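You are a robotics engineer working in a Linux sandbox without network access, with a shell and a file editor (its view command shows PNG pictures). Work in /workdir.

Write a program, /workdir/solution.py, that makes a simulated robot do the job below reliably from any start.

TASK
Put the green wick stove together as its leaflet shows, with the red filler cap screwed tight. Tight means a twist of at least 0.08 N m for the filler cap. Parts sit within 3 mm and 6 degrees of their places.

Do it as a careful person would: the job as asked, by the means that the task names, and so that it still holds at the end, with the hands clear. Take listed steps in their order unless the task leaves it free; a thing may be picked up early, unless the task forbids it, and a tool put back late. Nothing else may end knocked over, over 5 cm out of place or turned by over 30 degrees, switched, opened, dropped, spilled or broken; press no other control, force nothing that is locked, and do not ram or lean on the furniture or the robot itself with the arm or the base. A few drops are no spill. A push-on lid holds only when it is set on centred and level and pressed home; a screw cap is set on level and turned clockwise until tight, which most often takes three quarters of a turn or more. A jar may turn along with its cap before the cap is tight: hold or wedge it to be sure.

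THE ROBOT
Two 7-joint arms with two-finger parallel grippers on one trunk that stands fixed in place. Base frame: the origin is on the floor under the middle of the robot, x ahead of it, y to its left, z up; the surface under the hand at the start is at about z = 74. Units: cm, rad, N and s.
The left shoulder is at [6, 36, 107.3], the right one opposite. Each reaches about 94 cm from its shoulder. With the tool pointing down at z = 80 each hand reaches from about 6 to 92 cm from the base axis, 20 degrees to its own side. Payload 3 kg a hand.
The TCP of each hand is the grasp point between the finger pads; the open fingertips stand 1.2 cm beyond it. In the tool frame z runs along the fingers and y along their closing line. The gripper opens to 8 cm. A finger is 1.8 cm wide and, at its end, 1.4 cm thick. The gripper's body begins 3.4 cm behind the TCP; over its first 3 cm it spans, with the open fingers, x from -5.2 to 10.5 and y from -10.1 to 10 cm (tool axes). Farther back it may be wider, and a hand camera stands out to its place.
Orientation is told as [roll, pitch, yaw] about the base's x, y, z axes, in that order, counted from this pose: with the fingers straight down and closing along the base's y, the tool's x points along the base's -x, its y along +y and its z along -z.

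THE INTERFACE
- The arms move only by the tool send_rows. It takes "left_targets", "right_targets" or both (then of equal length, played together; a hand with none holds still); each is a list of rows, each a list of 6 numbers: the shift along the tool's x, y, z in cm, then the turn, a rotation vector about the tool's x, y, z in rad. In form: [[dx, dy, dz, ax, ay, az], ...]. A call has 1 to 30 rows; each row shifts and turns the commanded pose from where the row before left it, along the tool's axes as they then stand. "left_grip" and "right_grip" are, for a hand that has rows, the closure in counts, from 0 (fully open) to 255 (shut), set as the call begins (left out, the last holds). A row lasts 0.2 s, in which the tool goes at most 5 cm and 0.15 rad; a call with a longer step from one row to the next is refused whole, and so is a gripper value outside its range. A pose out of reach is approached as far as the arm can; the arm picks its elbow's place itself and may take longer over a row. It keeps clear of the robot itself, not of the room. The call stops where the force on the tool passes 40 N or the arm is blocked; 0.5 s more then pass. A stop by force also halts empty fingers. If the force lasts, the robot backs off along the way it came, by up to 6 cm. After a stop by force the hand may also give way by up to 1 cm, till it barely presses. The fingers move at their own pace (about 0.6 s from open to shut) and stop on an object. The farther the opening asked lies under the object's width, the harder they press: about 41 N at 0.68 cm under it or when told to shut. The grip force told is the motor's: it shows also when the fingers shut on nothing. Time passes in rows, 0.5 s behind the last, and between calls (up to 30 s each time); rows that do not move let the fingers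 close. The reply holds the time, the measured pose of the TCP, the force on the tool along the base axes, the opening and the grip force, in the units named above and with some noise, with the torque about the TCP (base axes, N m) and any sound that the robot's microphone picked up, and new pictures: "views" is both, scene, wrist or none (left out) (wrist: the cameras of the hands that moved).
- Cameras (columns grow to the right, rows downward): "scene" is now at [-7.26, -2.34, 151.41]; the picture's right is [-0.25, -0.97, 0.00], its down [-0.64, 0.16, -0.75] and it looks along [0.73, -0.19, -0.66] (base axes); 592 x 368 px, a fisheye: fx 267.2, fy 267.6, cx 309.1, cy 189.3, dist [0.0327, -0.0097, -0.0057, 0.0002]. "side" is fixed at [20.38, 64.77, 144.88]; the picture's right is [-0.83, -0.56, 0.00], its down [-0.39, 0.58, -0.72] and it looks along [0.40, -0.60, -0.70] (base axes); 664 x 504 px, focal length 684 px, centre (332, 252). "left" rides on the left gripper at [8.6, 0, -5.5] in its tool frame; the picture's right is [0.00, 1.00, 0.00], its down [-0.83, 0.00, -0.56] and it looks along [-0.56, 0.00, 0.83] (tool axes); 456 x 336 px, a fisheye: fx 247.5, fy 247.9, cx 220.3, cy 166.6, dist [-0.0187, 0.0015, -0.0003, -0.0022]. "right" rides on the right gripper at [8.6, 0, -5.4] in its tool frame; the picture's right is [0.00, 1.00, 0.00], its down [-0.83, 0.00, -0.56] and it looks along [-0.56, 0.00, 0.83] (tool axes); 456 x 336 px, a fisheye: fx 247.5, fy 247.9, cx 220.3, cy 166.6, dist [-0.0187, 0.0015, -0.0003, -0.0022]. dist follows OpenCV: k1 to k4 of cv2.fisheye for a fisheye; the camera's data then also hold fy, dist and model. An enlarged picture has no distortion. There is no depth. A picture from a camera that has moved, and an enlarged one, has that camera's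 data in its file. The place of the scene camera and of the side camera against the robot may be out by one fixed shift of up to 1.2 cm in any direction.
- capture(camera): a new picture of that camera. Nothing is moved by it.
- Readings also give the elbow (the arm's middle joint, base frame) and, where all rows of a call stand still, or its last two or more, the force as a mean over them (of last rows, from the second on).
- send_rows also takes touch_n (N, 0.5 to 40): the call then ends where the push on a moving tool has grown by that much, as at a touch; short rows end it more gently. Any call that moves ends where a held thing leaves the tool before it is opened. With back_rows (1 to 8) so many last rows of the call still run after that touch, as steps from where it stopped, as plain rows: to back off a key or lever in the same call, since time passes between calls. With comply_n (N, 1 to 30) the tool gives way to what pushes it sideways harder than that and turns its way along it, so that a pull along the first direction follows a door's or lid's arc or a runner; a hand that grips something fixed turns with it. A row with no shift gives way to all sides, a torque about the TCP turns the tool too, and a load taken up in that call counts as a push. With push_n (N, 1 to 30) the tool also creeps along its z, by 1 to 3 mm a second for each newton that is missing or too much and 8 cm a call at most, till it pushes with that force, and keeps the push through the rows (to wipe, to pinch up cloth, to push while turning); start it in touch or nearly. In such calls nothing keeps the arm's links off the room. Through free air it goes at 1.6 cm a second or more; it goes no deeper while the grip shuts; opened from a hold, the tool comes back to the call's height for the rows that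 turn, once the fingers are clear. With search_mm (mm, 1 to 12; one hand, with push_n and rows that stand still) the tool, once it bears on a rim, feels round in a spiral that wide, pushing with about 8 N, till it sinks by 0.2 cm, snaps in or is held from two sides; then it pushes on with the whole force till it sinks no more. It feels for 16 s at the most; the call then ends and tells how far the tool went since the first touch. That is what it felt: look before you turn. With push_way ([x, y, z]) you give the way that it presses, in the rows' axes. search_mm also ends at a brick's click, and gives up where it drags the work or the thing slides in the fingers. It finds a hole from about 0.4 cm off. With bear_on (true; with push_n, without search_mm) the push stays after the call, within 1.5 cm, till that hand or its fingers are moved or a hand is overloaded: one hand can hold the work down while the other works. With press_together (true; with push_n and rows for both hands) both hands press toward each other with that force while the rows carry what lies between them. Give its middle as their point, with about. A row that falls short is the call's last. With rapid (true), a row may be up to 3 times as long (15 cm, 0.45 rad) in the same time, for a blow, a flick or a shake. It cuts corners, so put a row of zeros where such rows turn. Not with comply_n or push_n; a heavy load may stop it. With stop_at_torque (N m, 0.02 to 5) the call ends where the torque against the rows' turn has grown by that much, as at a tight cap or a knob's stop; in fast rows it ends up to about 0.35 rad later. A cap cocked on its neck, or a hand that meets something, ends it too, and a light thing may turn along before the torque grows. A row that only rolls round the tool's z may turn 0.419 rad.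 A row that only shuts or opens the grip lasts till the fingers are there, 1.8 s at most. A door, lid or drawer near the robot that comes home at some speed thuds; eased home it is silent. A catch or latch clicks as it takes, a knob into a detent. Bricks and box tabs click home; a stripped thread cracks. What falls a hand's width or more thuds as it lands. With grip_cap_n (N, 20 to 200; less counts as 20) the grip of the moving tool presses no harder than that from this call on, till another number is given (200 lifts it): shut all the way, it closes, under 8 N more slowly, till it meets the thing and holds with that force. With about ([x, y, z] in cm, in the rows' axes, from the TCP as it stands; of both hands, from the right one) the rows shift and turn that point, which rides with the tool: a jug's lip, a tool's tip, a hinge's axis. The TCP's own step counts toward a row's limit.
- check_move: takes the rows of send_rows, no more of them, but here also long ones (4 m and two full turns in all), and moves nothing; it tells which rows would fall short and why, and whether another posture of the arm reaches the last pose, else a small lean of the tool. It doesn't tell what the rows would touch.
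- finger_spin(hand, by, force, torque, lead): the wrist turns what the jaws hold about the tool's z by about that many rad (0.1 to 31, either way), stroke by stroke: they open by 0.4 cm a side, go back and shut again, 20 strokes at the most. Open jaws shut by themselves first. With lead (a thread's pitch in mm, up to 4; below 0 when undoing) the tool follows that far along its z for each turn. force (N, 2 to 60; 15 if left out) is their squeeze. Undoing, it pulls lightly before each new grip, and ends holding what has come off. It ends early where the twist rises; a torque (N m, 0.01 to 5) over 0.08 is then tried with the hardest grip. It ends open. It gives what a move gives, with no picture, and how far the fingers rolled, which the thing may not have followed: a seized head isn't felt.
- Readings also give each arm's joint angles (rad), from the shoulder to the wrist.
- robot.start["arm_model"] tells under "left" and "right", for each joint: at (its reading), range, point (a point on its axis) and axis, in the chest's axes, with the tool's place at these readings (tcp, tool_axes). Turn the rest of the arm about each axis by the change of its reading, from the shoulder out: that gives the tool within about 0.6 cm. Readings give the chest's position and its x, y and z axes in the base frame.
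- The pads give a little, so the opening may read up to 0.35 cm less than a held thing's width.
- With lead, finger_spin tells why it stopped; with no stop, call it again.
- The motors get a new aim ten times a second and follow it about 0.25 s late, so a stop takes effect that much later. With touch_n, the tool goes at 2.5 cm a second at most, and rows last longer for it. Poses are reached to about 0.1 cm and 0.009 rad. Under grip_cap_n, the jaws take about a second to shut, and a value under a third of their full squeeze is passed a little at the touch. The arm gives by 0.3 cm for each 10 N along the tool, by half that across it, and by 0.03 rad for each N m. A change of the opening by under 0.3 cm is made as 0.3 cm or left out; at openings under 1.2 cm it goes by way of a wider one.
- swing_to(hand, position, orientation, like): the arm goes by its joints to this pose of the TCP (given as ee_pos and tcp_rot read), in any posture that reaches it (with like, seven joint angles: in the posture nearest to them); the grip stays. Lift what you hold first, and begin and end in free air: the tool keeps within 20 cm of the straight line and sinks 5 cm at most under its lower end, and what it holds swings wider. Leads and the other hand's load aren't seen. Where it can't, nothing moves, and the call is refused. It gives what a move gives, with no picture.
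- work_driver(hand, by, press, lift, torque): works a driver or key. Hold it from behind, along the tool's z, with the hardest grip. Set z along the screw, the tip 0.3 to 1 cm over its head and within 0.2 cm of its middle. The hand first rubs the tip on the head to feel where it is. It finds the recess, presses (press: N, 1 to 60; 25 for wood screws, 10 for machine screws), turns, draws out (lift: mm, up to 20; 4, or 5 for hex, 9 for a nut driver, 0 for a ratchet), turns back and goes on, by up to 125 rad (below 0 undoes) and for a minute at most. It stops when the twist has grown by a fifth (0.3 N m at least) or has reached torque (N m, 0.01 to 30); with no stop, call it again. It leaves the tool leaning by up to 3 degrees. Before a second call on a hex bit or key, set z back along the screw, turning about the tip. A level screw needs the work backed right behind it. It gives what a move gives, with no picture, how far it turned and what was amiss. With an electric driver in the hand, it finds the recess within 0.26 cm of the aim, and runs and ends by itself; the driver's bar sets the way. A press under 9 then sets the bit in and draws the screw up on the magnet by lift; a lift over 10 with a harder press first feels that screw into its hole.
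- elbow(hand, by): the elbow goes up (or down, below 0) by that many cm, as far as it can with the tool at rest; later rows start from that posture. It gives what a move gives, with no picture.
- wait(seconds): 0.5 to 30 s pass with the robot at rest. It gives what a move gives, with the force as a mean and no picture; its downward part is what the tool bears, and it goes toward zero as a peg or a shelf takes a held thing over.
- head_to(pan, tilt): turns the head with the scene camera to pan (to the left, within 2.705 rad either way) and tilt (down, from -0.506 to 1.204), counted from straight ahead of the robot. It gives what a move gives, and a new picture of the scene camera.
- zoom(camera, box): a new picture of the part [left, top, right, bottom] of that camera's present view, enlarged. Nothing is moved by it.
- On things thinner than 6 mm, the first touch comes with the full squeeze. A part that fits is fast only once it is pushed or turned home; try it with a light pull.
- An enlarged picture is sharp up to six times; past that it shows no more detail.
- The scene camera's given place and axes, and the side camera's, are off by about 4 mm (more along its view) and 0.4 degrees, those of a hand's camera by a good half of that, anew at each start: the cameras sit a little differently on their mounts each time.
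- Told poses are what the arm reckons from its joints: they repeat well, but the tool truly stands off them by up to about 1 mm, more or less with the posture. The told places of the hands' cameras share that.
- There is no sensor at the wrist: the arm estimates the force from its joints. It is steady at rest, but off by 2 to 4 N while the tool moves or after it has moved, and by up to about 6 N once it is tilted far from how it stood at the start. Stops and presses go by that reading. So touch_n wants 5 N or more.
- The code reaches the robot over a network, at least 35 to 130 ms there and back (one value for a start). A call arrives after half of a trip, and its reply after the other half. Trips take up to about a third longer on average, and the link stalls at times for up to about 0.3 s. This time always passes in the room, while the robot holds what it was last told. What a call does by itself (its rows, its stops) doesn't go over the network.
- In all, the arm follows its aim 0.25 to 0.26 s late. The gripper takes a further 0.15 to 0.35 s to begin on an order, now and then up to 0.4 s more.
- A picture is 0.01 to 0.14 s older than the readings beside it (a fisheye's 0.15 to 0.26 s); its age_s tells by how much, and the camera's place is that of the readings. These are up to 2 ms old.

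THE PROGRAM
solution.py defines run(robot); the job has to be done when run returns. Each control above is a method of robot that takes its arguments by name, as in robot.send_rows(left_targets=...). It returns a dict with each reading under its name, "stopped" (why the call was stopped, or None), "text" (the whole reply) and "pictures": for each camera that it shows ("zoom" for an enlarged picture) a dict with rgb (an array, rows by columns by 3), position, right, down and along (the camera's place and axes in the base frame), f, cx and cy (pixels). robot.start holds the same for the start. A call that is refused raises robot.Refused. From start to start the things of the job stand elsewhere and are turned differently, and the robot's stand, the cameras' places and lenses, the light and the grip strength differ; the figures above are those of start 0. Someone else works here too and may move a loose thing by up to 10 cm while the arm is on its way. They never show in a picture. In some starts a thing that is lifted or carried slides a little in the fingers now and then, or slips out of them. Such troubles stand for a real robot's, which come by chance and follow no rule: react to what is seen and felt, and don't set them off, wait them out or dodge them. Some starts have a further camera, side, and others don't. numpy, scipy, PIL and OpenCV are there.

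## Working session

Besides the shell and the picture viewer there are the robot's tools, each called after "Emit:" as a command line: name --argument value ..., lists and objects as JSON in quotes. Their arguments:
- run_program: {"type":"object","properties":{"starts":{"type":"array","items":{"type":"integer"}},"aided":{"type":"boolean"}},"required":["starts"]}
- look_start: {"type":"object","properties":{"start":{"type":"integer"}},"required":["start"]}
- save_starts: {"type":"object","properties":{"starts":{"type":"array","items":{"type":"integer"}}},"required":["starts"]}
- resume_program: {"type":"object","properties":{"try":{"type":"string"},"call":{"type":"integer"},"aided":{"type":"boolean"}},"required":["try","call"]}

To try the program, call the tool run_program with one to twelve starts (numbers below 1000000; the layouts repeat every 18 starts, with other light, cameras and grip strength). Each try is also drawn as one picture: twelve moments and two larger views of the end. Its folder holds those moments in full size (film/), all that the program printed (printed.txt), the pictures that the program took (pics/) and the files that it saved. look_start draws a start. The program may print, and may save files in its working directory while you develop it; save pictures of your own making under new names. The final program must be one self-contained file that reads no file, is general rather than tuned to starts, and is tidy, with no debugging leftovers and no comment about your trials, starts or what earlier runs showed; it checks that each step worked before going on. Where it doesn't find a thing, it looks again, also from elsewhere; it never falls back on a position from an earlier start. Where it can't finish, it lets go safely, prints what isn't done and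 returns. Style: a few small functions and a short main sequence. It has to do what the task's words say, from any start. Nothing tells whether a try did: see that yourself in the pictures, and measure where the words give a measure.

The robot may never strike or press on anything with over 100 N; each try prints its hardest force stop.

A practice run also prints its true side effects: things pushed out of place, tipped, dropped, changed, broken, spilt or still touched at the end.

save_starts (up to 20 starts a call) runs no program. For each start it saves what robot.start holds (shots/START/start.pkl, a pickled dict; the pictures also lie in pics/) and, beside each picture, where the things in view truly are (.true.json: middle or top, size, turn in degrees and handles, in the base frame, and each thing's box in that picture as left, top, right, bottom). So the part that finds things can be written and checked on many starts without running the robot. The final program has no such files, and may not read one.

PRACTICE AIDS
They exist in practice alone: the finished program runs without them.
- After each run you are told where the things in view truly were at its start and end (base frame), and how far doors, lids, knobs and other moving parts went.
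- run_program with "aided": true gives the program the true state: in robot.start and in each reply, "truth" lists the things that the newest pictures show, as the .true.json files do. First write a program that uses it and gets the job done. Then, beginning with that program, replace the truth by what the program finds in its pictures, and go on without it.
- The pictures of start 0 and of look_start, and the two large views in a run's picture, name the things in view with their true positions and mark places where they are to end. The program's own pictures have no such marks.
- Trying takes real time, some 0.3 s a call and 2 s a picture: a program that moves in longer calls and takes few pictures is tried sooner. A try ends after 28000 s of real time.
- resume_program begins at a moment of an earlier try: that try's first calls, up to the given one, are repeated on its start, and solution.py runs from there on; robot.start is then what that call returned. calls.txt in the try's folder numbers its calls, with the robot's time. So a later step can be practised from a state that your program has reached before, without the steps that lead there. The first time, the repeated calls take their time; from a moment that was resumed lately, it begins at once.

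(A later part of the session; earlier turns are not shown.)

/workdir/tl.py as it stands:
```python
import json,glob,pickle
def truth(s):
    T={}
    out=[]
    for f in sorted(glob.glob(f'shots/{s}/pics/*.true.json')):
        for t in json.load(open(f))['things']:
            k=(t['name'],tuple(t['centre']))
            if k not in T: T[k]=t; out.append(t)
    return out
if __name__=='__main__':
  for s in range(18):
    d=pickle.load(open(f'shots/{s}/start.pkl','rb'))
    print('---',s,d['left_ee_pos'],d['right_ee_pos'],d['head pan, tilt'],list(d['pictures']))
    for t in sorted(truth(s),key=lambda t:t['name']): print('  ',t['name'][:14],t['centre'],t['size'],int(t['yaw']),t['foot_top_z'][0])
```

```bash
cd /workdir; python3 - <<'E'
from tl import *
for s in range(18):
    d=pickle.load(open(f'shots/{s}/start.pkl','rb'))
    T=truth(s)
    def g(n): 
        l=[t for t in T if t['name']==n]
        return l[0] if l else None
    o=f"{s:2d} side={'side' in d['pictures']} "
    for n in ['stove base','burner ring','filler cap','pan support','heat shield','inner chimney','outer chimney']:
        t=g(n)
        o+=f"| {n[:5]} {t['centre'][0]:.0f},{t['centre'][1]:.0f},{t['centre'][2]} y{t['yaw']:.0f} t{t['tilt']}" if t else f'| {n} none'
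    print(o)
E
cat > solution.py <<'E'
import numpy as np
def run(robot):
    print([m for m in dir(robot) if not m.startswith('_')])
    r=robot.zoom(camera='side',box=[0,0,310,285])
    r=robot.zoom(camera='side',box=[0,0,160,140])
    r=robot.zoom(camera='side',box=[130,0,290,140])
    r=robot.zoom(camera='side',box=[30,100,190,250])
    r=robot.zoom(camera='side',box=[150,60,310,200])
    r=robot.zoom(camera='side',box=[300,140,470,290])
    r=robot.zoom(camera='side',box=[290,250,410,400])
    r=robot.zoom(camera='side',box=[110,300,270,440])
    r=robot.zoom(camera='side',box=[380,30,580,210])
    print(r['text'])
    p=r['pictures']['zoom']; print({k:(v if k!='rgb' else v.shape) for k,v in p.items()})
E
```

```text
 0 side=True | stove 57,-4,79.3 y-91 t0| burne 53,12,76.1 y-91 t0| fille 48,24,75.7 y125 t0| pan s 62,33,76.1 y94 t0| heat  69,-34,80.1 y-82 t0| inner 53,-47,79.1 y24 t0| outer 46,-22,79.5 y165 t0
 1 side=True | stove 62,-5,79.3 y-88 t0| burne 57,12,76.1 y-88 t0| fille 74,19,75.3 y93 t24| pan s 55,32,76.1 y17 t0| heat  65,-36,80.1 y30 t0| inner 51,-25,79.1 y32 t0| outer 81,-22,76.9 y86 t90
 2 side=True | stove 53,6,79.3 y-90 t0| burne 48,22,76.1 y-90 t0| fille 43,37,75.7 y-180 t0| pan s 54,39,76.1 y-90 t0| heat  55,-24,80.1 y89 t0| inner 51,-36,79.1 y45 t0| outer 50,-11,79.5 y-164 t0
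 3 side=True | stove 61,-1,79.3 y-92 t0| burne 57,16,76.1 y-92 t0| fille 66,15,75.7 y-38 t0| pan s 59,36,76.1 y165 t0| heat  70,-30,80.1 y26 t0| inner 50,-18,79.1 y23 t0| outer 57,-38,79.5 y-93 t0
 4 side=True | stove 42,-5,79.3 y-88 t0| burne 37,11,76.1 y-88 t0| fille 50,17,75.7 y-97 t0| pan s 40,31,76.1 y-23 t0| heat  47,-36,80.1 y-88 t0| inner 48,-46,79.1 y178 t0| outer 47,-25,79.5 y167 t0
 5 side=True | stove 78,1,79.3 y-92 t0| burne 74,18,76.1 y-92 t0| fille 91,18,75.4 y-31 t27| pan s 75,40,76.1 y-65 t0| heat  85,-31,80.1 y134 t0| inner 71,-16,79.1 y-148 t0| outer 82,-17,79.5 y-134 t0
 6 side=True | stove 63,-1,79.3 y-91 t0| burne 52,18,76.1 y82 t0| fille 74,16,75.7 y67 t0| pan s 58,38,76.1 y49 t0| heat  73,-34,80.1 y-57 t0| inner 66,-20,79.1 y78 t0| outer 81,-19,76.9 y-80 t90
 7 side=True | stove 46,-9,79.3 y-91 t0| burne 42,7,76.1 y-91 t0| fille 52,6,75.7 y31 t0| pan s 42,24,76.1 y-80 t0| heat  46,-41,80.1 y-17 t0| inner 30,-55,76.0 y132 t90| outer 54,-30,79.5 y81 t0
 8 side=True | stove 51,-1,79.3 y-89 t0| burne 47,16,76.1 y-89 t0| fille 63,15,75.7 y14 t0| pan s 54,35,76.1 y-100 t0| heat  53,-36,80.1 y-79 t0| inner 34,-32,75.9 y-95 t90| outer 66,-20,79.1 y159 t14
 9 side=True | stove 48,-5,79.3 y-90 t0| burne 43,12,76.1 y-90 t0| fille 36,25,75.7 y133 t0| pan s 51,32,76.1 y83 t0| heat  59,-38,80.1 y-90 t0| inner 40,-25,79.1 y168 t0| outer 60,-21,79.5 y18 t0
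10 side=True | stove 56,-4,79.3 y-90 t0| burne 52,12,76.1 y-90 t0| fille 69,15,75.5 y-124 t33| pan s 56,32,76.1 y14 t0| heat  65,-29,80.1 y127 t0| inner 38,-23,76.0 y85 t91| outer 56,-54,76.8 y-178 t90
11 side=True | stove 51,-0,79.3 y-88 t0| burne 46,16,76.1 y-88 t0| fille 65,-17,75.4 y-78 t27| pan s 53,33,76.1 y-88 t0| heat  53,-28,80.1 y-88 t0| inner 47,-42,79.1 y-152 t0| outer 55,-17,79.5 y-133 t0
12 side=True | stove 56,-5,79.3 y-92 t0| burne 52,12,76.1 y-92 t0| fille 67,14,75.7 y164 t0| pan s 50,35,76.1 y31 t0| heat  63,-37,80.1 y19 t0| inner 43,-20,79.1 y-1 t0| outer 66,-25,79.5 y-148 t0
13 side=True | stove 54,-9,79.3 y-90 t0| burne 50,7,76.1 y-90 t0| fille 61,9,75.7 y32 t0| pan s 50,29,76.1 y-27 t0| heat  65,-43,80.1 y-58 t0| inner 51,-30,79.1 y-120 t0| outer 48,-58,76.9 y-169 t90
14 side=True | stove 46,-4,79.3 y-90 t0| burne 41,12,76.1 y-90 t0| fille 54,15,75.7 y156 t0| pan s 50,32,76.1 y-162 t0| heat  46,-38,80.1 y26 t0| inner 42,-25,79.1 y-20 t0| outer 57,-22,79.5 y-123 t0
15 side=True | stove 55,-5,79.3 y-93 t0| burne 51,11,76.1 y-93 t0| fille 67,15,75.7 y-76 t0| pan s 48,32,76.1 y110 t0| heat  60,-39,80.1 y145 t0| inner 51,-22,79.1 y117 t0| outer 63,-24,79.5 y-172 t0
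16 side=True | stove 50,4,79.3 y-88 t0| burne 40,22,76.1 y-169 t0| fille 58,22,75.7 y4 t0| pan s 45,41,76.1 y168 t0| heat  53,-30,80.1 y152 t0| inner 42,-39,79.1 y117 t0| outer 46,-14,79.5 y77 t0
17 side=True | stove 56,11,79.3 y-91 t0| burne 52,28,76.1 y-91 t0| fille 64,33,75.7 y-11 t0| pan s 49,45,76.1 y164 t0| heat  55,-25,80.1 y-5 t0| inner 49,-9,79.1 y-140 t0| outer 66,-7,79.5 y-59 t0
```

Emit:
run_program --starts '[0]' --aided true

```text
start 0: the program ran to its end; ended at 1 s after 9 calls; force stops 0; side effects: none; picture: runs/002_start0/film.png
truly, at the start (base frame, cm): stove base middle [57.4, -4.5, 79.3], turned -91.0 degrees; burner ring middle [53.3, 12.1, 76.1], turned -91.0 degrees; inner chimney middle [53.4, -47.0, 79.1], turned 24.0 degrees; outer chimney middle [46.0, -22.4, 79.5], turned 165.0 degrees; heat shield middle [68.8, -34.1, 80.1], turned -82.0 degrees; stove leg middle [48.8, -30.3, 82.5], turned -91.0 degrees; stove leg middle [48.7, -36.1, 82.5], turned -91.0 degrees; stove leg middle [48.5, -41.9, 82.5], turned -91.0 degrees; pan support middle [62.0, 32.6, 76.1], turned 94.0 degrees; filler cap middle [48.2, 23.7, 75.7], turned 125.0 degrees; stove parts board middle [57.4, -4.5, 75.8], turned -91.0 degrees; stove leaflet middle [92.4, 6.3, 87.3], turned -102.0 degrees; sieve disc middle [69.5, -58.5, 75.0], turned -90.0 degrees
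truly, at the end (base frame, cm): stove base middle [57.4, -4.5, 79.3], turned -91.0 degrees; burner ring middle [53.3, 12.1, 76.1], turned -91.0 degrees; inner chimney middle [53.4, -47.0, 79.1], turned 24.0 degrees; outer chimney middle [46.0, -22.4, 79.5], turned 165.0 degrees; heat shield middle [68.8, -34.1, 80.1], turned -82.0 degrees; stove leg middle [48.8, -30.3, 82.5], turned -91.0 degrees; stove leg middle [48.7, -36.1, 82.5], turned -91.0 degrees; stove leg middle [48.5, -41.9, 82.5], turned -91.0 degrees; pan support middle [62.0, 32.6, 76.1], turned 94.0 degrees; filler cap middle [48.2, 23.7, 75.7], turned 125.0 degrees; stove parts board middle [57.4, -4.5, 75.8], turned -91.0 degrees; stove leaflet middle [92.4, 6.3, 87.3], turned -102.0 degrees; sieve disc middle [69.5, -58.5, 75.0], turned -90.0 degrees
['Refused', 'start']
2.80 times; it has an f, cx and cy of its own
{'position': array([ 20.38,  64.77, 144.88]), 'right': array([-0.8293, -0.5588,  0.    ]), 'down': array([-0.389 ,  0.5774, -0.7179]), 'along': array([ 0.4011, -0.5954, -0.6962]), 'f': 1914.7, 'cx': -82.4, 'cy': 621.6, 'age_s': 0.077, 'rgb': (504, 664, 3)}
```

Emit:
look_start --start 7

```text
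time_s: 0.0
left_ee_pos: [48.03, -6.81, 103.05]
left_tcp_rot: [0.0, 0.0, 0.0]
left_force: [0.0, 0.0, 0.0]
left_moment: [0.0, 0.0, 0.0]
left_opening: 7.99
left_finger_force: 0.0
left_joint angles: [0.74, 0.192, 0.058, 1.927, -0.012, 1.023, 0.803]
left_elbow: [16.1, 26.1, 136.7]
right_ee_pos: [44.83, -48.73, 108.99]
right_tcp_rot: [0.0, 0.0, 0.002]
right_force: [0.0, 0.0, 0.0]
right_moment: [0.0, 0.0, 0.0]
right_opening: 7.99
right_finger_force: 0.0
right_joint angles: [-0.319, -0.44, 0.002, 2.473, 0.002, 1.11, -0.319]
right_elbow: [0.31, -34.11, 139.39]
chest position: [-0.01, -0.01, 107.3]
chest axes: [[1.0, 0.0004, 0.0], [-0.0004, 1.0, 0.0], [0.0, 0.0, 1.0]]
head pan, tilt: [0.073, 0.803]
pictures: runs/003_start7/pics/000_scene.png, runs/003_start7/pics/000_right.png, runs/003_start7/pics/000_left.png, runs/003_start7/pics/000_side.png
```

```bash
cd /workdir; ls -R runs; cat runs/002_start0/calls.txt
```

```text
runs:
002_start0
003_start7

runs/002_start0:
calls.txt
film
film.png
pics
printed.txt
solution.py

runs/002_start0/film:
00_0s.png
01_0s.png
02_0s.png
03_0s.png
04_0s.png
05_0s.png
06_1s.png
07_1s.png
08_1s.png
09_1s.png
10_1s.png
11_1s.png

runs/002_start0/pics:
000_left.json
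000_left.png
000_right.json
000_right.png
000_scene.json
000_scene.png
000_side.json
000_side.png
001_zoom.json
001_zoom.png
002_zoom.json
002_zoom.png
003_zoom.json
003_zoom.png
004_zoom.json
004_zoom.png
005_zoom.json
005_zoom.png
006_zoom.json
006_zoom.png
007_zoom.json
007_zoom.png
008_zoom.json
008_zoom.png
009_zoom.json
009_zoom.png

runs/003_start7:
pics

runs/003_start7/pics:
000_left.json
000_left.png
000_right.json
000_right.png
000_scene.json
000_scene.png
000_side.json
000_side.png
1 0.1 s zoom
2 0.1 s zoom
3 0.2 s zoom
4 0.3 s zoom
5 0.3 s zoom
6 0.4 s zoom
7 0.5 s zoom
8 0.5 s zoom
9 0.6 s zoom
```

View /workdir/runs/002_start0/film.png

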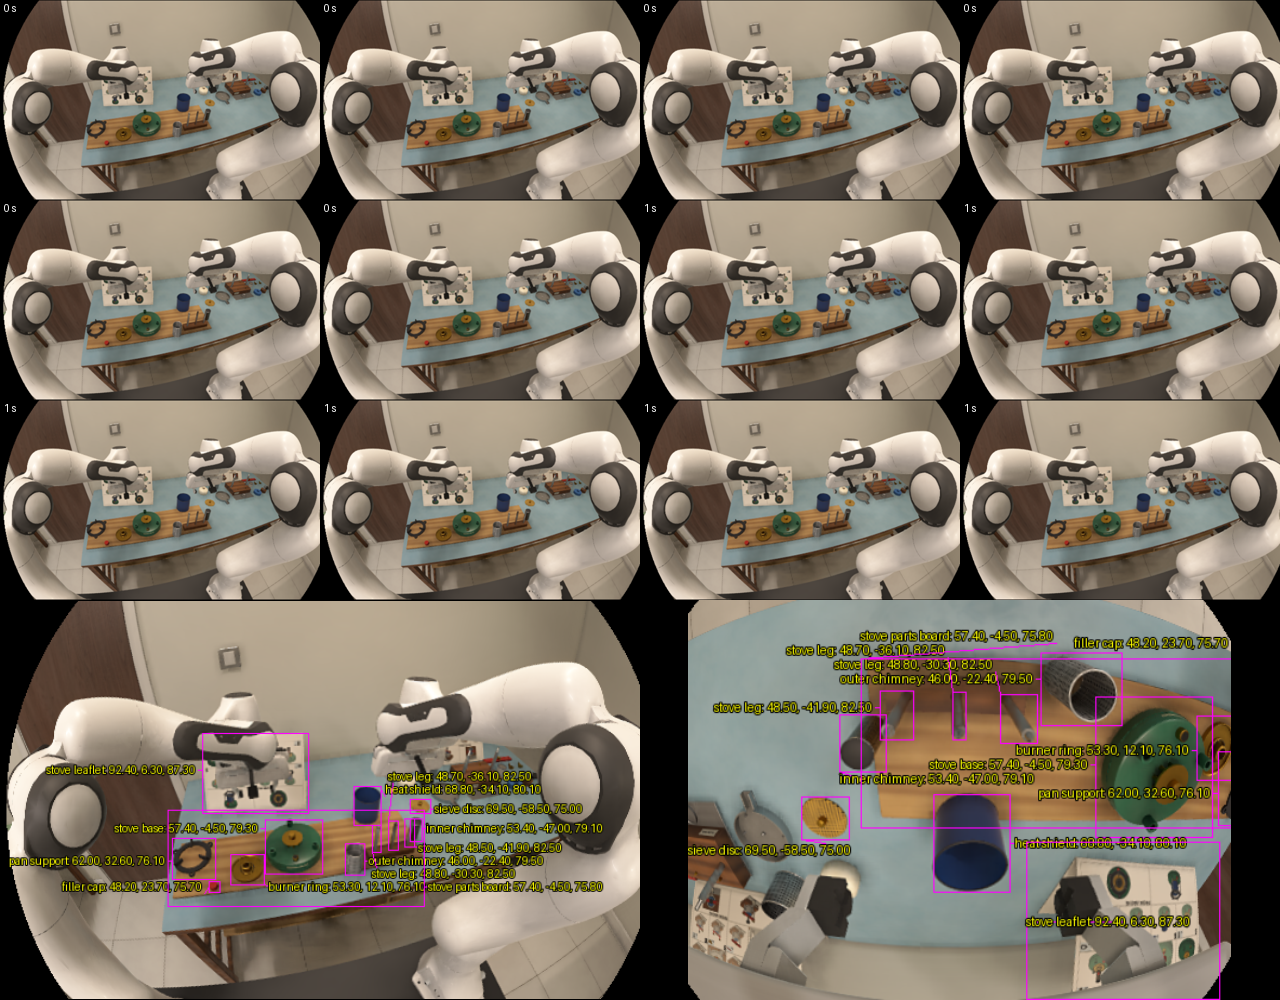

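```bash
cd /workdir; cat > mont.py <<'E'
import sys
from PIL import Image, ImageDraw
def mont(files,out,cols=2,scale=1.0):
    ims=[Image.open(f).convert('RGB') for f in files]
    ims=[i.resize((int(i.width*scale),int(i.height*scale)),Image.LANCZOS) if scale!=1 else i for i in ims]
    w=max(i.width for i in ims);h=max(i.height for i in ims)
    rows=(len(ims)+cols-1)//cols
    W=Image.new('RGB',(w*cols,h*rows))
    for k,i in enumerate(ims):
        W.paste(i,((k%cols)*w,(k//cols)*h))
        ImageDraw.Draw(W).text(((k%cols)*w+3,(k//cols)*h+3),'/'.join(files[k].split('/')[-3::2]),fill=(255,0,255))
    W.save(out)
if __name__=='__main__':
    mont(sys.argv[4:],sys.argv[1],int(sys.argv[2]),float(sys.argv[3]))
E
python3 mont.py /tmp/a.png 2 1 runs/002_start0/pics/00[2-5]_zoom.png;python3 mont.py /tmp/b.png 2 1 runs/002_start0/pics/00[6-9]_zoom.png
```

```text
(no output)
```

View /tmp/a.png

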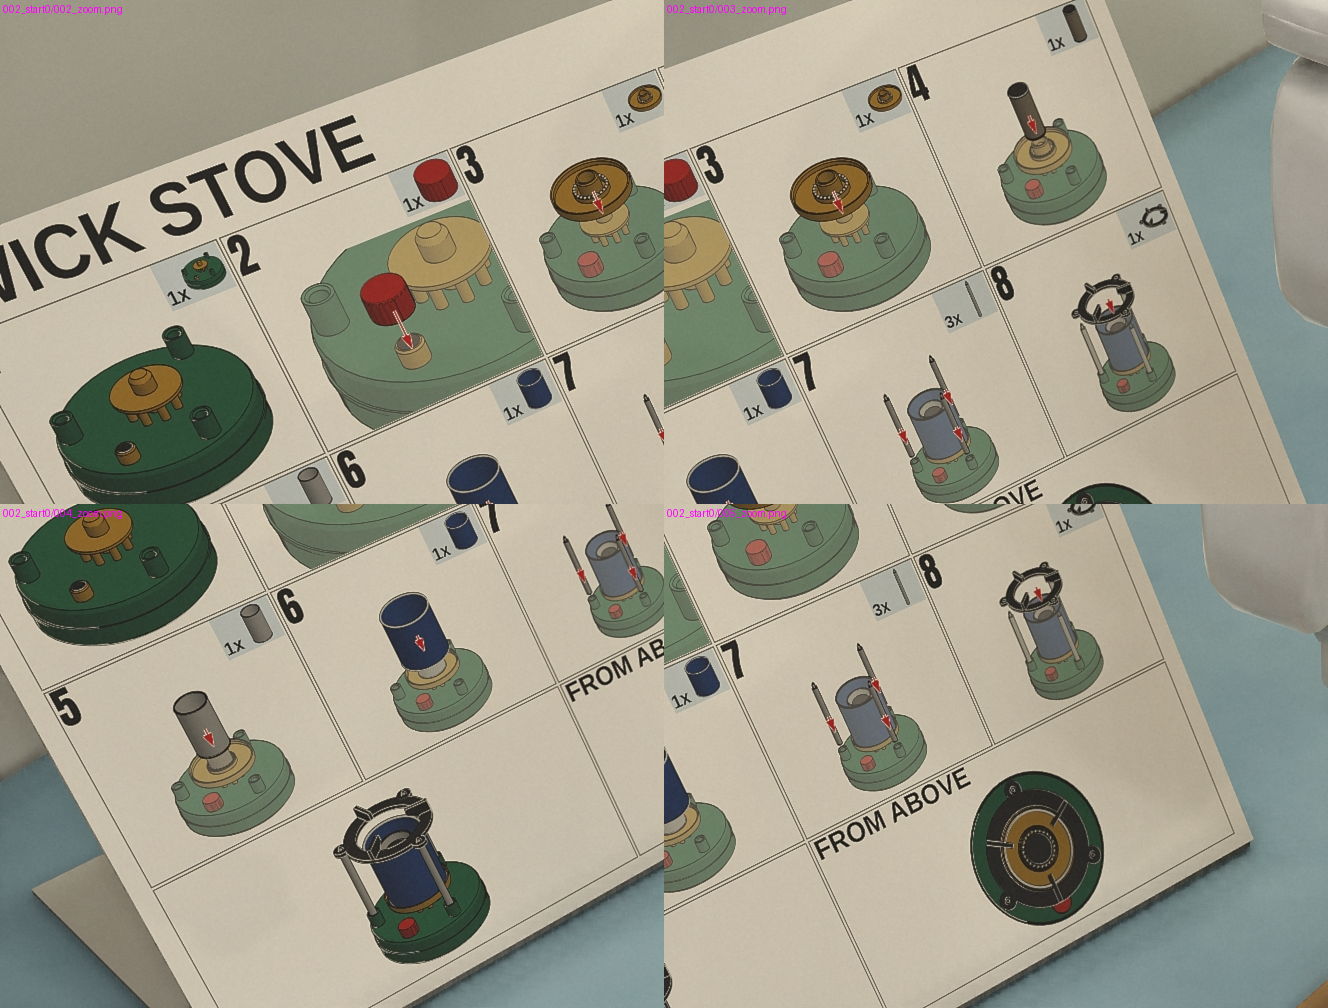

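View /tmp/b.png

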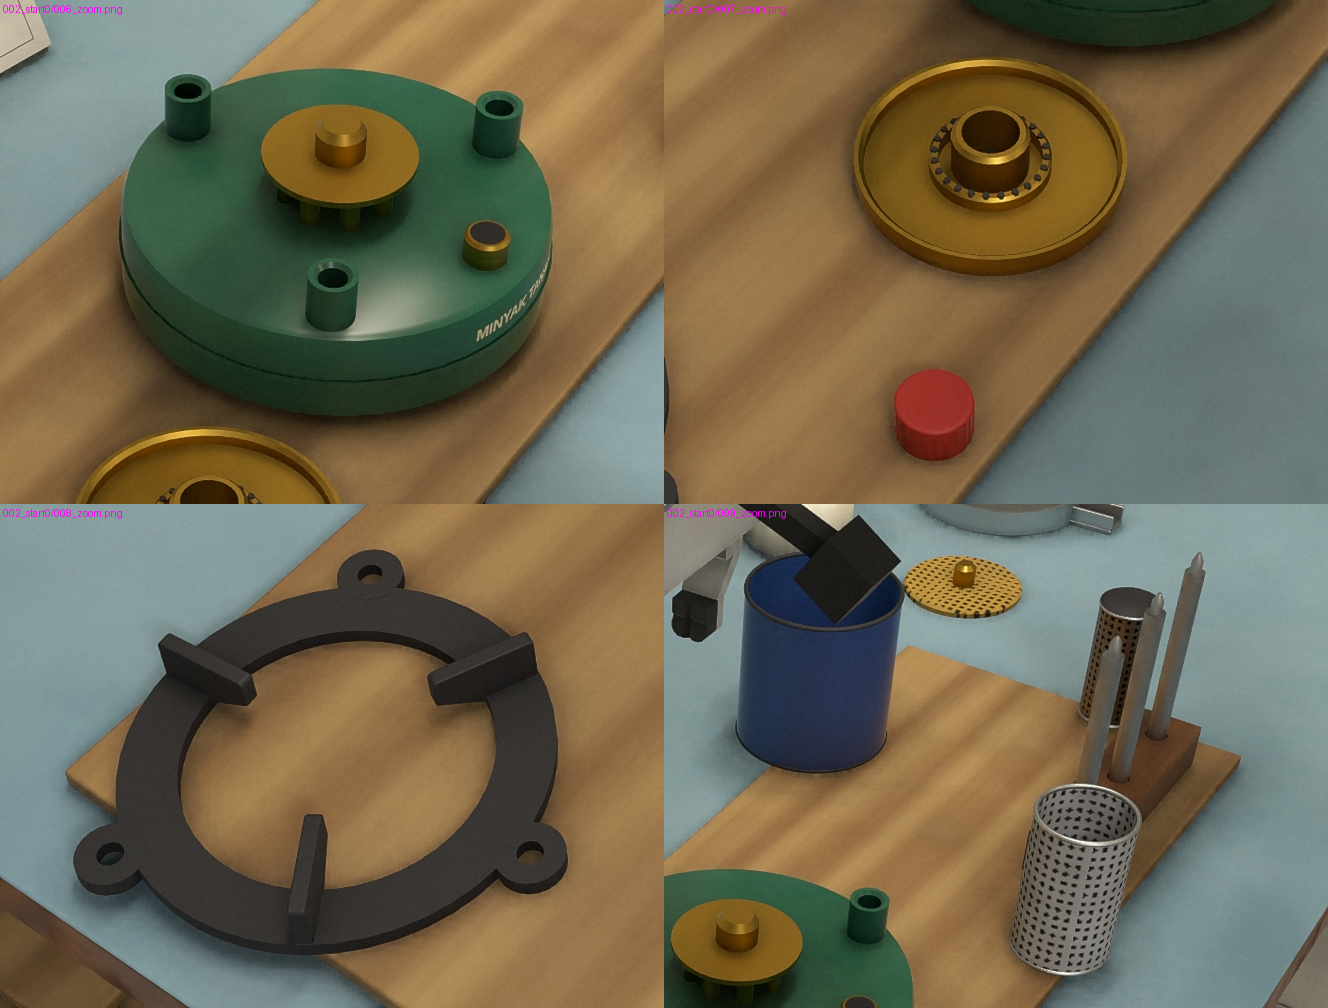

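```bash
cd /workdir; python3 - <<'E'
from tl import *
import numpy as np
from scipy.spatial.transform import Rotation as Ro
np.set_printoptions(precision=3,suppress=True,linewidth=200)
R0=np.diag([-1.,1,-1])
sizes={}
for s in range(18):
    d=pickle.load(open(f'shots/{s}/start.pkl','rb'))
    for t in truth(s): sizes.setdefault(t['name'],set()).add(tuple(t['size']))
    o=f'{s} '
    for h in ['left','right']:
        R=Ro.from_euler('xyz',d[h+'_tcp_rot']).as_matrix()@R0
        p=d['pictures'][h]
        o+=f" {h} {R.T@(p['position']-d[h+'_ee_pos'])} {R.T@p['along']} f{p['f']} {p['rgb'].shape[:2]}"
    p=d['pictures']['scene']
    print(o,p['position'],p['f'],p['rgb'].shape[:2])
for k,v in sizes.items(): print(k,v)
E
```

```text
0  left [ 8.51 -0.03 -5.46] [-0.562 -0.001  0.827] f247.5 (336, 456) right [ 8.54   0.097 -5.51 ] [-0.563 -0.002  0.827] f247.5 (336, 456) [ -7.26  -2.34 151.41] 267.2 (368, 592)
1  left [ 8.58  -0.083 -5.45 ] [-0.563 -0.     0.826] f247.5 (336, 456) right [ 8.489  0.031 -5.517] [-0.562  0.     0.827] f247.5 (336, 456) [ -8.41  -1.42 149.45] 267.2 (368, 592)
2  left [ 8.53  0.04 -5.45] [-0.563 -0.001  0.827] f247.5 (336, 456) right [ 8.63  0.   -5.48] [-0.564 -0.001  0.826] f247.5 (336, 456) [ -8.09  -0.16 149.68] 267.2 (368, 592)
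3  left [ 8.48  0.03 -5.46] [-0.562 -0.001  0.827] f247.5 (336, 456) right [ 8.65  0.05 -5.51] [-0.562 -0.     0.827] f247.5 (336, 456) [ -6.57   1.33 152.51] 267.2 (368, 592)
4  left [ 8.629  0.021 -5.437] [-0.562  0.     0.827] f247.5 (336, 456) right [ 8.54 -0.09 -5.52] [-0.562  0.001  0.827] f247.5 (336, 456) [ -8.56  -0.38 149.15] 267.2 (368, 592)
5  left [ 8.56 -0.04 -5.44] [-0.562 -0.001  0.827] f247.5 (336, 456) right [ 8.51  0.05 -5.54] [-0.562 -0.001  0.827] f247.5 (336, 456) [ -7.9    1.09 150.02] 267.2 (368, 592)
6  left [ 8.6  -0.04 -5.44] [-0.564 -0.002  0.826] f247.5 (336, 456) right [ 8.459  0.02  -5.507] [-0.564 -0.001  0.826] f247.5 (336, 456) [ -9.52   2.14 148.49] 267.2 (368, 592)
7  left [ 8.63  0.05 -5.45] [-0.562 -0.001  0.827] f247.5 (336, 456) right [ 8.59  -0.073 -5.51 ] [-0.562 -0.001  0.827] f247.5 (336, 456) [ -7.45   0.66 150.61] 267.2 (368, 592)
8  left [ 8.57 -0.05 -5.44] [-0.562  0.001  0.827] f247.5 (336, 456) right [ 8.46   0.037 -5.52 ] [-0.561 -0.001  0.828] f247.5 (336, 456) [ -8.72   0.69 148.99] 267.2 (368, 592)
9  left [ 8.54  0.01 -5.43] [-0.561 -0.     0.828] f247.5 (336, 456) right [ 8.631 -0.003 -5.503] [-0.56  -0.     0.828] f247.5 (336, 456) [ -8.21   0.22 149.54] 267.2 (368, 592)
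10  left [ 8.55  0.03 -5.45] [-0.562  0.002  0.827] f247.5 (336, 456) right [ 8.67 -0.03 -5.5 ] [-0.563  0.001  0.827] f247.5 (336, 456) [ -7.03  -0.99 151.39] 267.2 (368, 592)
11  left [ 8.561 -0.019 -5.423] [-0.563 -0.002  0.827] f247.5 (336, 456) right [ 8.51   0.049 -5.52 ] [-0.562 -0.001  0.827] f247.5 (336, 456) [ -8.43  -1.39 149.41] 267.2 (368, 592)
12  left [ 8.56  -0.043 -5.43 ] [-0.562  0.     0.827] f247.5 (336, 456) right [ 8.49  0.   -5.52] [-0.562  0.     0.827] f247.5 (336, 456) [ -8.07  -0.67 149.75] 267.2 (368, 592)
13  left [ 8.52  0.   -5.43] [-0.563 -0.     0.827] f247.5 (336, 456) right [ 8.601  0.03  -5.523] [-0.563 -0.     0.827] f247.5 (336, 456) [ -8.06  -1.01 149.79] 267.2 (368, 592)
14  left [ 8.48   0.017 -5.46 ] [-0.562  0.     0.827] f247.5 (336, 456) right [ 8.63   0.057 -5.5  ] [-0.561 -0.     0.828] f247.5 (336, 456) [ -8.04  -0.97 149.82] 267.2 (368, 592)
15  left [ 8.59  0.05 -5.43] [-0.562  0.001  0.827] f247.5 (336, 456) right [ 8.61  -0.073 -5.51 ] [-0.562 -0.     0.828] f247.5 (336, 456) [ -8.09   2.24 150.08] 267.2 (368, 592)
16  left [ 8.571  0.03  -5.453] [-0.562 -0.002  0.827] f247.5 (336, 456) right [ 8.59  -0.067 -5.48 ] [-0.562 -0.001  0.827] f247.5 (336, 456) [ -7.92   0.14 149.91] 267.2 (368, 592)
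17  left [ 8.609 -0.032 -5.427] [-0.561 -0.002  0.828] f247.5 (336, 456) right [ 8.49 -0.01 -5.49] [-0.562 -0.     0.827] f247.5 (336, 456) [ -7.95   1.1  149.95] 267.2 (368, 592)
stove base {(19.0, 19.0, 8.8)}
burner ring {(11.0, 11.0, 2.4)}
inner chimney {(4.0, 4.0, 8.5)}
outer chimney {(5.8, 5.7, 9.2)}
heat shield {(10.0, 10.0, 10.4)}
stove leg {(1.2, 1.2, 15.2)}
pan support {(16.3, 16.6, 2.4)}
filler cap {(2.9, 2.9, 1.7)}
stove parts board {(86.0, 24.5, 3.7)}
stove leaflet {(42.0, 19.3, 26.5)}
sieve disc {(8.6, 8.6, 2.1)}
pulp bag {(8.2, 8.2, 6.5)}
drip pan {(13.2, 16.4, 2.0)}
```

```bash
cd /workdir; cat > dev.py <<'E'
import numpy as np, json, pickle
from scipy.spatial.transform import Rotation as Ro
np.set_printoptions(precision=3,suppress=True,linewidth=200)
DOWN=np.diag([-1.,1,-1])
def rv(v): return Ro.from_rotvec(v).as_matrix()
def lg(R): return Ro.from_matrix(R).as_rotvec()
def tool(yaw=0,lean=0): return rv([0,0,yaw])@rv([0,-lean,0])@DOWN
class Bot:
    def __init__(s,robot): s.r=robot; s.last=dict(robot.start); s.log=[]
    def call(s,name,**k):
        r=getattr(s.r,name)(**k); s.last.update(r); return r
    def pose(s,h): return np.array(s.last[h+'_ee_pos']),Ro.from_euler('xyz',s.last[h+'_tcp_rot']).as_matrix()@DOWN
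    def rows(s,h,p,R,step=4.,turn=.12):
        p0,R0=s.pose(h); w=lg(R0.T@R); d=np.array(p)-p0
        n=int(max(1,np.ceil(np.linalg.norm(d)/step),np.ceil(np.linalg.norm(w)/turn)))
        return [[*map(float,(R0@rv(w*k/n)).T@d/n),*map(float,w/n)] for k in range(n)]
    def go(s,h,p,R=None,step=4.,turn=.12,**k):
        if R is None: R=s.pose(h)[1]
        rows=s.rows(h,p,R,step,turn)
        while rows:
            r=s.call('send_rows',**{h+'_targets':rows[:30]},**k); rows=rows[30:]
            if r['stopped']: print('stopped',r['stopped']); break
        q,Q=s.pose(h); print('go',h,q,'err',q-p,lg(Q@R.T),'F',r[h+'_force'],'t',r['time_s'])
        return r
    def grip(s,h,g,n=1,**k):
        r=s.call('send_rows',**{h+'_targets':[[0]*6]*n,h+'_grip':g},**k); print('grip',h,g,r[h+'_opening'],r[h+'_finger_force'],r[h+'_force']); return r
    def zoom_at(s,cam,P,rad,tag=''):
        pic=s.call('capture',camera=cam)['pictures'][cam]
        return s.zoom2(cam,pic,P,rad,tag)
    def zoom2(s,cam,pic,P,rad,tag=''):
        u=proj(pic,np.array([P]))[0]; k=pic['f']*rad/np.linalg.norm(np.array(P)-pic['position'])
        H,W=pic['rgb'].shape[:2]
        box=[int(max(0,u[0]-k*W/H)),int(max(0,u[1]-k)),int(min(W,u[0]+k*W/H)),int(min(H,u[1]+k))]
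        r=s.call('zoom',camera=cam,box=box); print('zoom',tag,cam,box,r['text'][:80].replace('\n',' | ')); return r['pictures']['zoom']
def proj(c,P):
    Q=(P-np.array(c['position']))@np.array([c['right'],c['down'],c['along']]).T
    if c.get('model')=='fisheye':
        r=np.hypot(Q[:,0],Q[:,1])+1e-9; t=np.arctan2(r,Q[:,2]); k=c['dist']
        s=t*(1+k[0]*t**2+k[1]*t**4+k[2]*t**6+k[3]*t**8)/r
    else: s=1/Q[:,2]
    return np.stack([c['f']*Q[:,0]*s+c['cx'],c.get('fy',c['f'])*Q[:,1]*s+c['cy']],1)
E
cat > solution.py <<'E'
import sys,os; sys.path.insert(0,'/workdir')
from dev import *
def run(robot):
    print(os.getcwd())
    b=Bot(robot)
    T={t['name']:t for t in robot.start['truth']}
    B=np.array(T['stove base']['centre'])
    r=b.go('left',B+[0,0,16],tool(0),views='wrist'); print(r['text']); print(list(r))
    z=b.zoom2('left',r['pictures']['left'],B+[0,0,2],10,'base')
    print({k:v for k,v in z.items() if k!='rgb'}); print({k:v for k,v in r['pictures']['left'].items() if k!='rgb'})
    b.zoom_at('scene',b.pose('left')[0],8,'hand')
    b.zoom_at('side',b.pose('left')[0],12,'hand')
    r=b.go('left',B+[0,0,16],tool(1.5),views='wrist')
    b.zoom2('left',r['pictures']['left'],B+[0,0,2],10,'base')
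    b.zoom_at('scene',b.pose('left')[0],8,'hand')
    r=b.go('left',B+[0,0,16],tool(-1.5),views='wrist')
    b.zoom2('left',r['pictures']['left'],B+[0,0,2],10,'base')
    r=b.call('zoom',camera='left',box=[60,180,400,336]); print(r['text'])
    r=b.call('check_move',left_targets=[[0,0,-20,0,0,0],[0,80,0,0,0,0]]); print(r)
E
```

```text
(no output)
```

Emit:
run_program --starts '[0]' --aided true

```text
start 0: the program ran to its end; ended at 11 s after 14 calls; force stops 0; side effects: none; picture: runs/004_start0/film.png
truly, at the start (base frame, cm): stove base middle [57.4, -4.5, 79.3], turned -91.0 degrees; burner ring middle [53.3, 12.1, 76.1], turned -91.0 degrees; inner chimney middle [53.4, -47.0, 79.1], turned 24.0 degrees; outer chimney middle [46.0, -22.4, 79.5], turned 165.0 degrees; heat shield middle [68.8, -34.1, 80.1], turned -82.0 degrees; stove leg middle [48.8, -30.3, 82.5], turned -91.0 degrees; stove leg middle [48.7, -36.1, 82.5], turned -91.0 degrees; stove leg middle [48.5, -41.9, 82.5], turned -91.0 degrees; pan support middle [62.0, 32.6, 76.1], turned 94.0 degrees; filler cap middle [48.2, 23.7, 75.7], turned 125.0 degrees; stove parts board middle [57.4, -4.5, 75.8], turned -91.0 degrees; stove leaflet middle [92.4, 6.3, 87.3], turned -102.0 degrees; sieve disc middle [69.5, -58.5, 75.0], turned -90.0 degrees
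truly, at the end (base frame, cm): stove base middle [57.4, -4.5, 79.3], turned -91.0 degrees; burner ring middle [53.3, 12.1, 76.1], turned -91.0 degrees; inner chimney middle [53.4, -47.0, 79.1], turned 24.0 degrees; outer chimney middle [46.0, -22.4, 79.5], turned 165.0 degrees; heat shield middle [68.8, -34.1, 80.1], turned -82.0 degrees; stove leg middle [48.8, -30.3, 82.5], turned -91.0 degrees; stove leg middle [48.7, -36.1, 82.5], turned -91.0 degrees; stove leg middle [48.5, -41.9, 82.5], turned -91.0 degrees; pan support middle [62.0, 32.6, 76.1], turned 94.0 degrees; filler cap middle [48.2, 23.7, 75.7], turned 125.0 degrees; stove parts board middle [57.4, -4.5, 75.8], turned -91.0 degrees; stove leaflet middle [92.4, 6.3, 87.3], turned -102.0 degrees; sieve disc middle [69.5, -58.5, 75.0], turned -90.0 degrees
 t 4.8
zoom base left [63, 6, 378, 239] 0.99 times; it has an f, cx and cy of its own
zoom hand scene [225, 167, 305, 216] 7.14 times; it has an f, cx and cy of its own
go left [57.39 -4.59 95.32] err [-0.01 -0.09  0.02] [ 0.    -0.004 -0.005] F [0.3, -1.3, -0.1] t 10.6
zoom base left [61, 3, 377, 236] 0.98 times; it has an f, cx and cy of its own
0.85 times; it has an f, cx and cy of its own
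{'stopped': None, 'text': 'left hand would fall short: row 2 (row 2: the arm is stretched; short by 67.9 cm and 0.0 rad; no clear posture reaches the last pose from here)', 'left hand would fall short': 'row 2 (row 2: the arm is stretched; short by 67.9 cm and 0.0 rad; no clear posture reaches the last pose from here)', 'truth': [{'name': 'stove base', 'centre': [57.4, -4.5, 79.3], 'size': [19.0, 19.0, 8.8], 'yaw': -91.0, 'tilt': 0, 'foot_top_z': [74.9, 83.7]}, {'name': 'burner ring', 'centre': [53.3, 12.1, 76.1], 'size': [11.0, 11.0, 2.4], 'yaw': -91.0, 'tilt': 0, 'foot_top_z': [74.9, 77.3]}, {'name': 'inner chimney', 'centre': [53.4, -47.0, 79.1], 'size': [4.0, 4.0, 8.5], 'yaw': 24.0, 'tilt': 0, 'foot_top_z': [74.9, 83.4]}, {'name': 'outer chimney', 'centre': [46.0, -22.4, 79.5], 'size': [5.8, 5.7, 9.2], 'yaw': 165.0, 'tilt': 0, 'foot_top_z': [74.9, 84.1]}, {'name': 'heat shield', 'centre': [68.8, -34.1, 80.1], 'size': [10.0, 10.0, 10.4], 'yaw': -82.0, 'tilt': 0, 'foot_top_z': [74.9, 85.3]}, {'name': 'stove leg', 'centre': [48.8, -30.3, 82.5], 'size': [1.2, 1.2, 15.2], 'yaw': -91.0, 'tilt': 0, 'foot_top_z': [74.9, 90.1]}, {'name': 'stove leg', 'centre': [48.7, -36.1, 82.5], 'size': [1.2, 1.2, 15.2], 'yaw': -91.0, 'tilt': 0, 'foot_top_z': [74.9, 90.1]}, {'name': 'stove leg', 'centre': [48.5, -41.9, 82.5], 'size': [1.2, 1.2, 15.2], 'yaw': -91.0, 'tilt': 0, 'foot_top_z': [74.9, 90.1]}, {'name': 'pan support', 'centre': [62.0, 32.6, 76.1], 'size': [16.3, 16.6, 2.4], 'yaw': 94.0, 'tilt': 0, 'foot_top_z': [74.9, 77.3]}, {'name': 'filler cap', 'centre': [48.2, 23.7, 75.7], 'size': [2.9, 2.9, 1.7], 'yaw': 125.0, 'tilt': 0, 'foot_top_z': [74.9, 76.6]}, {'name': 'stove parts board', 'centre': [57.4, -4.5, 75.8], 'size': [86.0, 24.5, 3.7], 'yaw': -91.0, 'tilt': 0, 'foot_top_z': [74.0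, 77.7]}, {'name': 'stove leaflet', 'centre': [92.4, 6.3, 87.3], 'size': [42.0, 19.3, 26.5], 'yaw': -102.0, 'tilt': 0, 'foot_top_z': [74.0, 100.5]}, {'name': 'sieve disc', 'centre': [69.5, -58.5, 75.0], 'size': [8.6, 8.6, 2.1], 'yaw': -90.0, 'tilt': 0, 'foot_top_z': [74.0, 76.1]}], 'pictures': {}}
```

```bash
cd /workdir; cut -c1-600 runs/004_start0/printed.txt; ls runs/004_start0/pics; python3 mont.py /tmp/a.png 3 0.9 $(ls runs/004_start0/pics/*.png | grep -v 000_ | grep -v -e side -e scene)
```

```text
/workdir/runs/004_start0
go left [57.36 -4.49 95.26] err [-0.04  0.01 -0.04] [0.003 0.    0.   ] F [1.0, -0.9, -0.6] t 1.2
time_s: 1.2
left_ee_pos: [57.36, -4.49, 95.26]
left_tcp_rot: [0.003, 0.0, 0.0]
left_force: [1.0, -0.9, -0.6]
left_moment: [0.09, 0.13, -0.09]
left_opening: 7.99
left_finger_force: 0.0
left_joint angles: [0.559, 0.445, 0.122, 1.77, -0.068, 0.934, 0.71]
left_elbow: [23.3, 23.99, 132.3]
right_ee_pos: [48.61, -36.67, 105.73]
right_tcp_rot: [-0.002, 0.0, 0.002]
right_force: [-0.6, -0.3, 0.7]
right_moment: [0.01, -0.12, -0.1]
right_opening: 7.99
right_finger_force: 0.1
right_joint angles: [-0.012, -0.351, -0.003, 2.482, -0.002, 1.011, -0.016]
right_elbow: [2.9, -35.99, 139.8]
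left joints allow a turn about the tool's z of: [4.887, -1.571]
chest position: [-0.02, 0.02, 107.3]
chest axes: [[1.0, 0.0, 0.0001], [0.0, 1.0, -0.0002], [-0.0001, 0.0002, 1.0]]
head pan, tilt: [-0.25, 0.716]
['stopped', 'text', 'time_s', 'left_ee_pos', 'left_tcp_rot', 'left_force', 'left_moment', 'left_opening', 'left_finger_force', 'left_joint angles', 'left_elbow', 'right_ee_pos', 'right_tcp_rot', 'right_force', 'right_moment', 'right_opening', 'right_finger_force', 'right_joint angles', 'right_elbow', "left joints allow a turn about the tool's z of", 'chest position', 'chest axes', 'head pan, tilt', 'truth', 'pictures']
zoom base left [62, 5, 379, 238] 0.98 times; it has an f, cx and cy of its own
{'position': array([ 48.79,  -4.58, 100.69]), 'right': array([-0.,  1.,  0.]), 'down': array([ 0.827, -0.   ,  0.562]), 'along': array([ 0.562,  0.   , -0.827]), 'f': 243.1, 'cx': 227.3, 'cy': 301.1, 'age_s': 0.247}
{'position': array([ 48.81,  -4.55, 100.68]), 'right': array([-0.001,  1.   ,  0.001]), 'down': array([0.827, 0.   , 0.562]), 'along': array([ 0.562,  0.001, -0.827]), 'f': 247.5, 'cx': 220.3, 'cy': 166.6, 'fy': 247.9, 'dist': array([-0.019,  0.002, -0.   , -0.002]), 'model': 'fisheye', 'age_s': 0.243}
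zoom hand scene [225, 167, 305, 217] 7.14 times; it has an f, cx and cy of its own
zoom hand side [276, 22, 509, 198] 2.85 times; it has an f, cx and cy of its own
go left [57.42 -4.58 95.3 ] err [ 0.02 -0.08  0.  ] [-0.003  0.    -0.001] F [0.3, -0.4, -1.3] t 4.8
zoom base left [63, 6, 378, 239] 0.99 times; it has an f, cx and cy of its own
zoom hand scene [225, 167, 305, 216] 7.14 times; it has an f, cx and cy of its own
go left [57.39 -4.59 95.32] err [-0.01 -0.09  0.02] [ 0.    -0.004 -0.005] F [0.3, -1.3, -0.1] t 10.6
zoom base left [61, 3, 377, 236] 0.98 times; it has an f, cx and cy of its own
0.85 times; it has an f, cx and cy of its own
{'stopped': None, 'text': 'left hand would fall short: row 2 (row 2: the arm is stretched; short by 67.9 cm and 0.0 rad; no clear posture reaches the last pose from here)', 'left hand would fall short': 'row 2 (row 2: the arm is stretched; short by 67.9 cm and 0.0 rad; no clear posture reaches the last pose from here)', 'truth': [{'name': 'stove base', 'centre': [57.4, -4.5, 79.3], 'size': [19.0, 19.0, 8.8], 'yaw': -91.0, 'tilt': 0, 'foot_top_z': [74.9, 83.7]}, {'name': 'burner ring', 'centre': [53.3, 12.1, 76.1], 'size': [11.0, 11.0, 2.4], 'yaw': -91.0, 'tilt': 0, 'foot_top_z': [74.9, 77.3]},
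000_left.json
000_left.png
000_right.json
000_right.png
000_scene.json
000_scene.png
000_side.json
000_side.png
001_left.json
001_left.png
002_zoom.json
002_zoom.png
003_scene.json
003_scene.png
004_zoom.json
004_zoom.png
005_side.json
005_side.png
006_zoom.json
006_zoom.png
007_left.json
007_left.png
008_zoom.json
008_zoom.png
009_scene.json
009_scene.png
010_zoom.json
010_zoom.png
011_left.json
011_left.png
013_zoom.json
013_zoom.png
014_zoom.json
014_zoom.png
```

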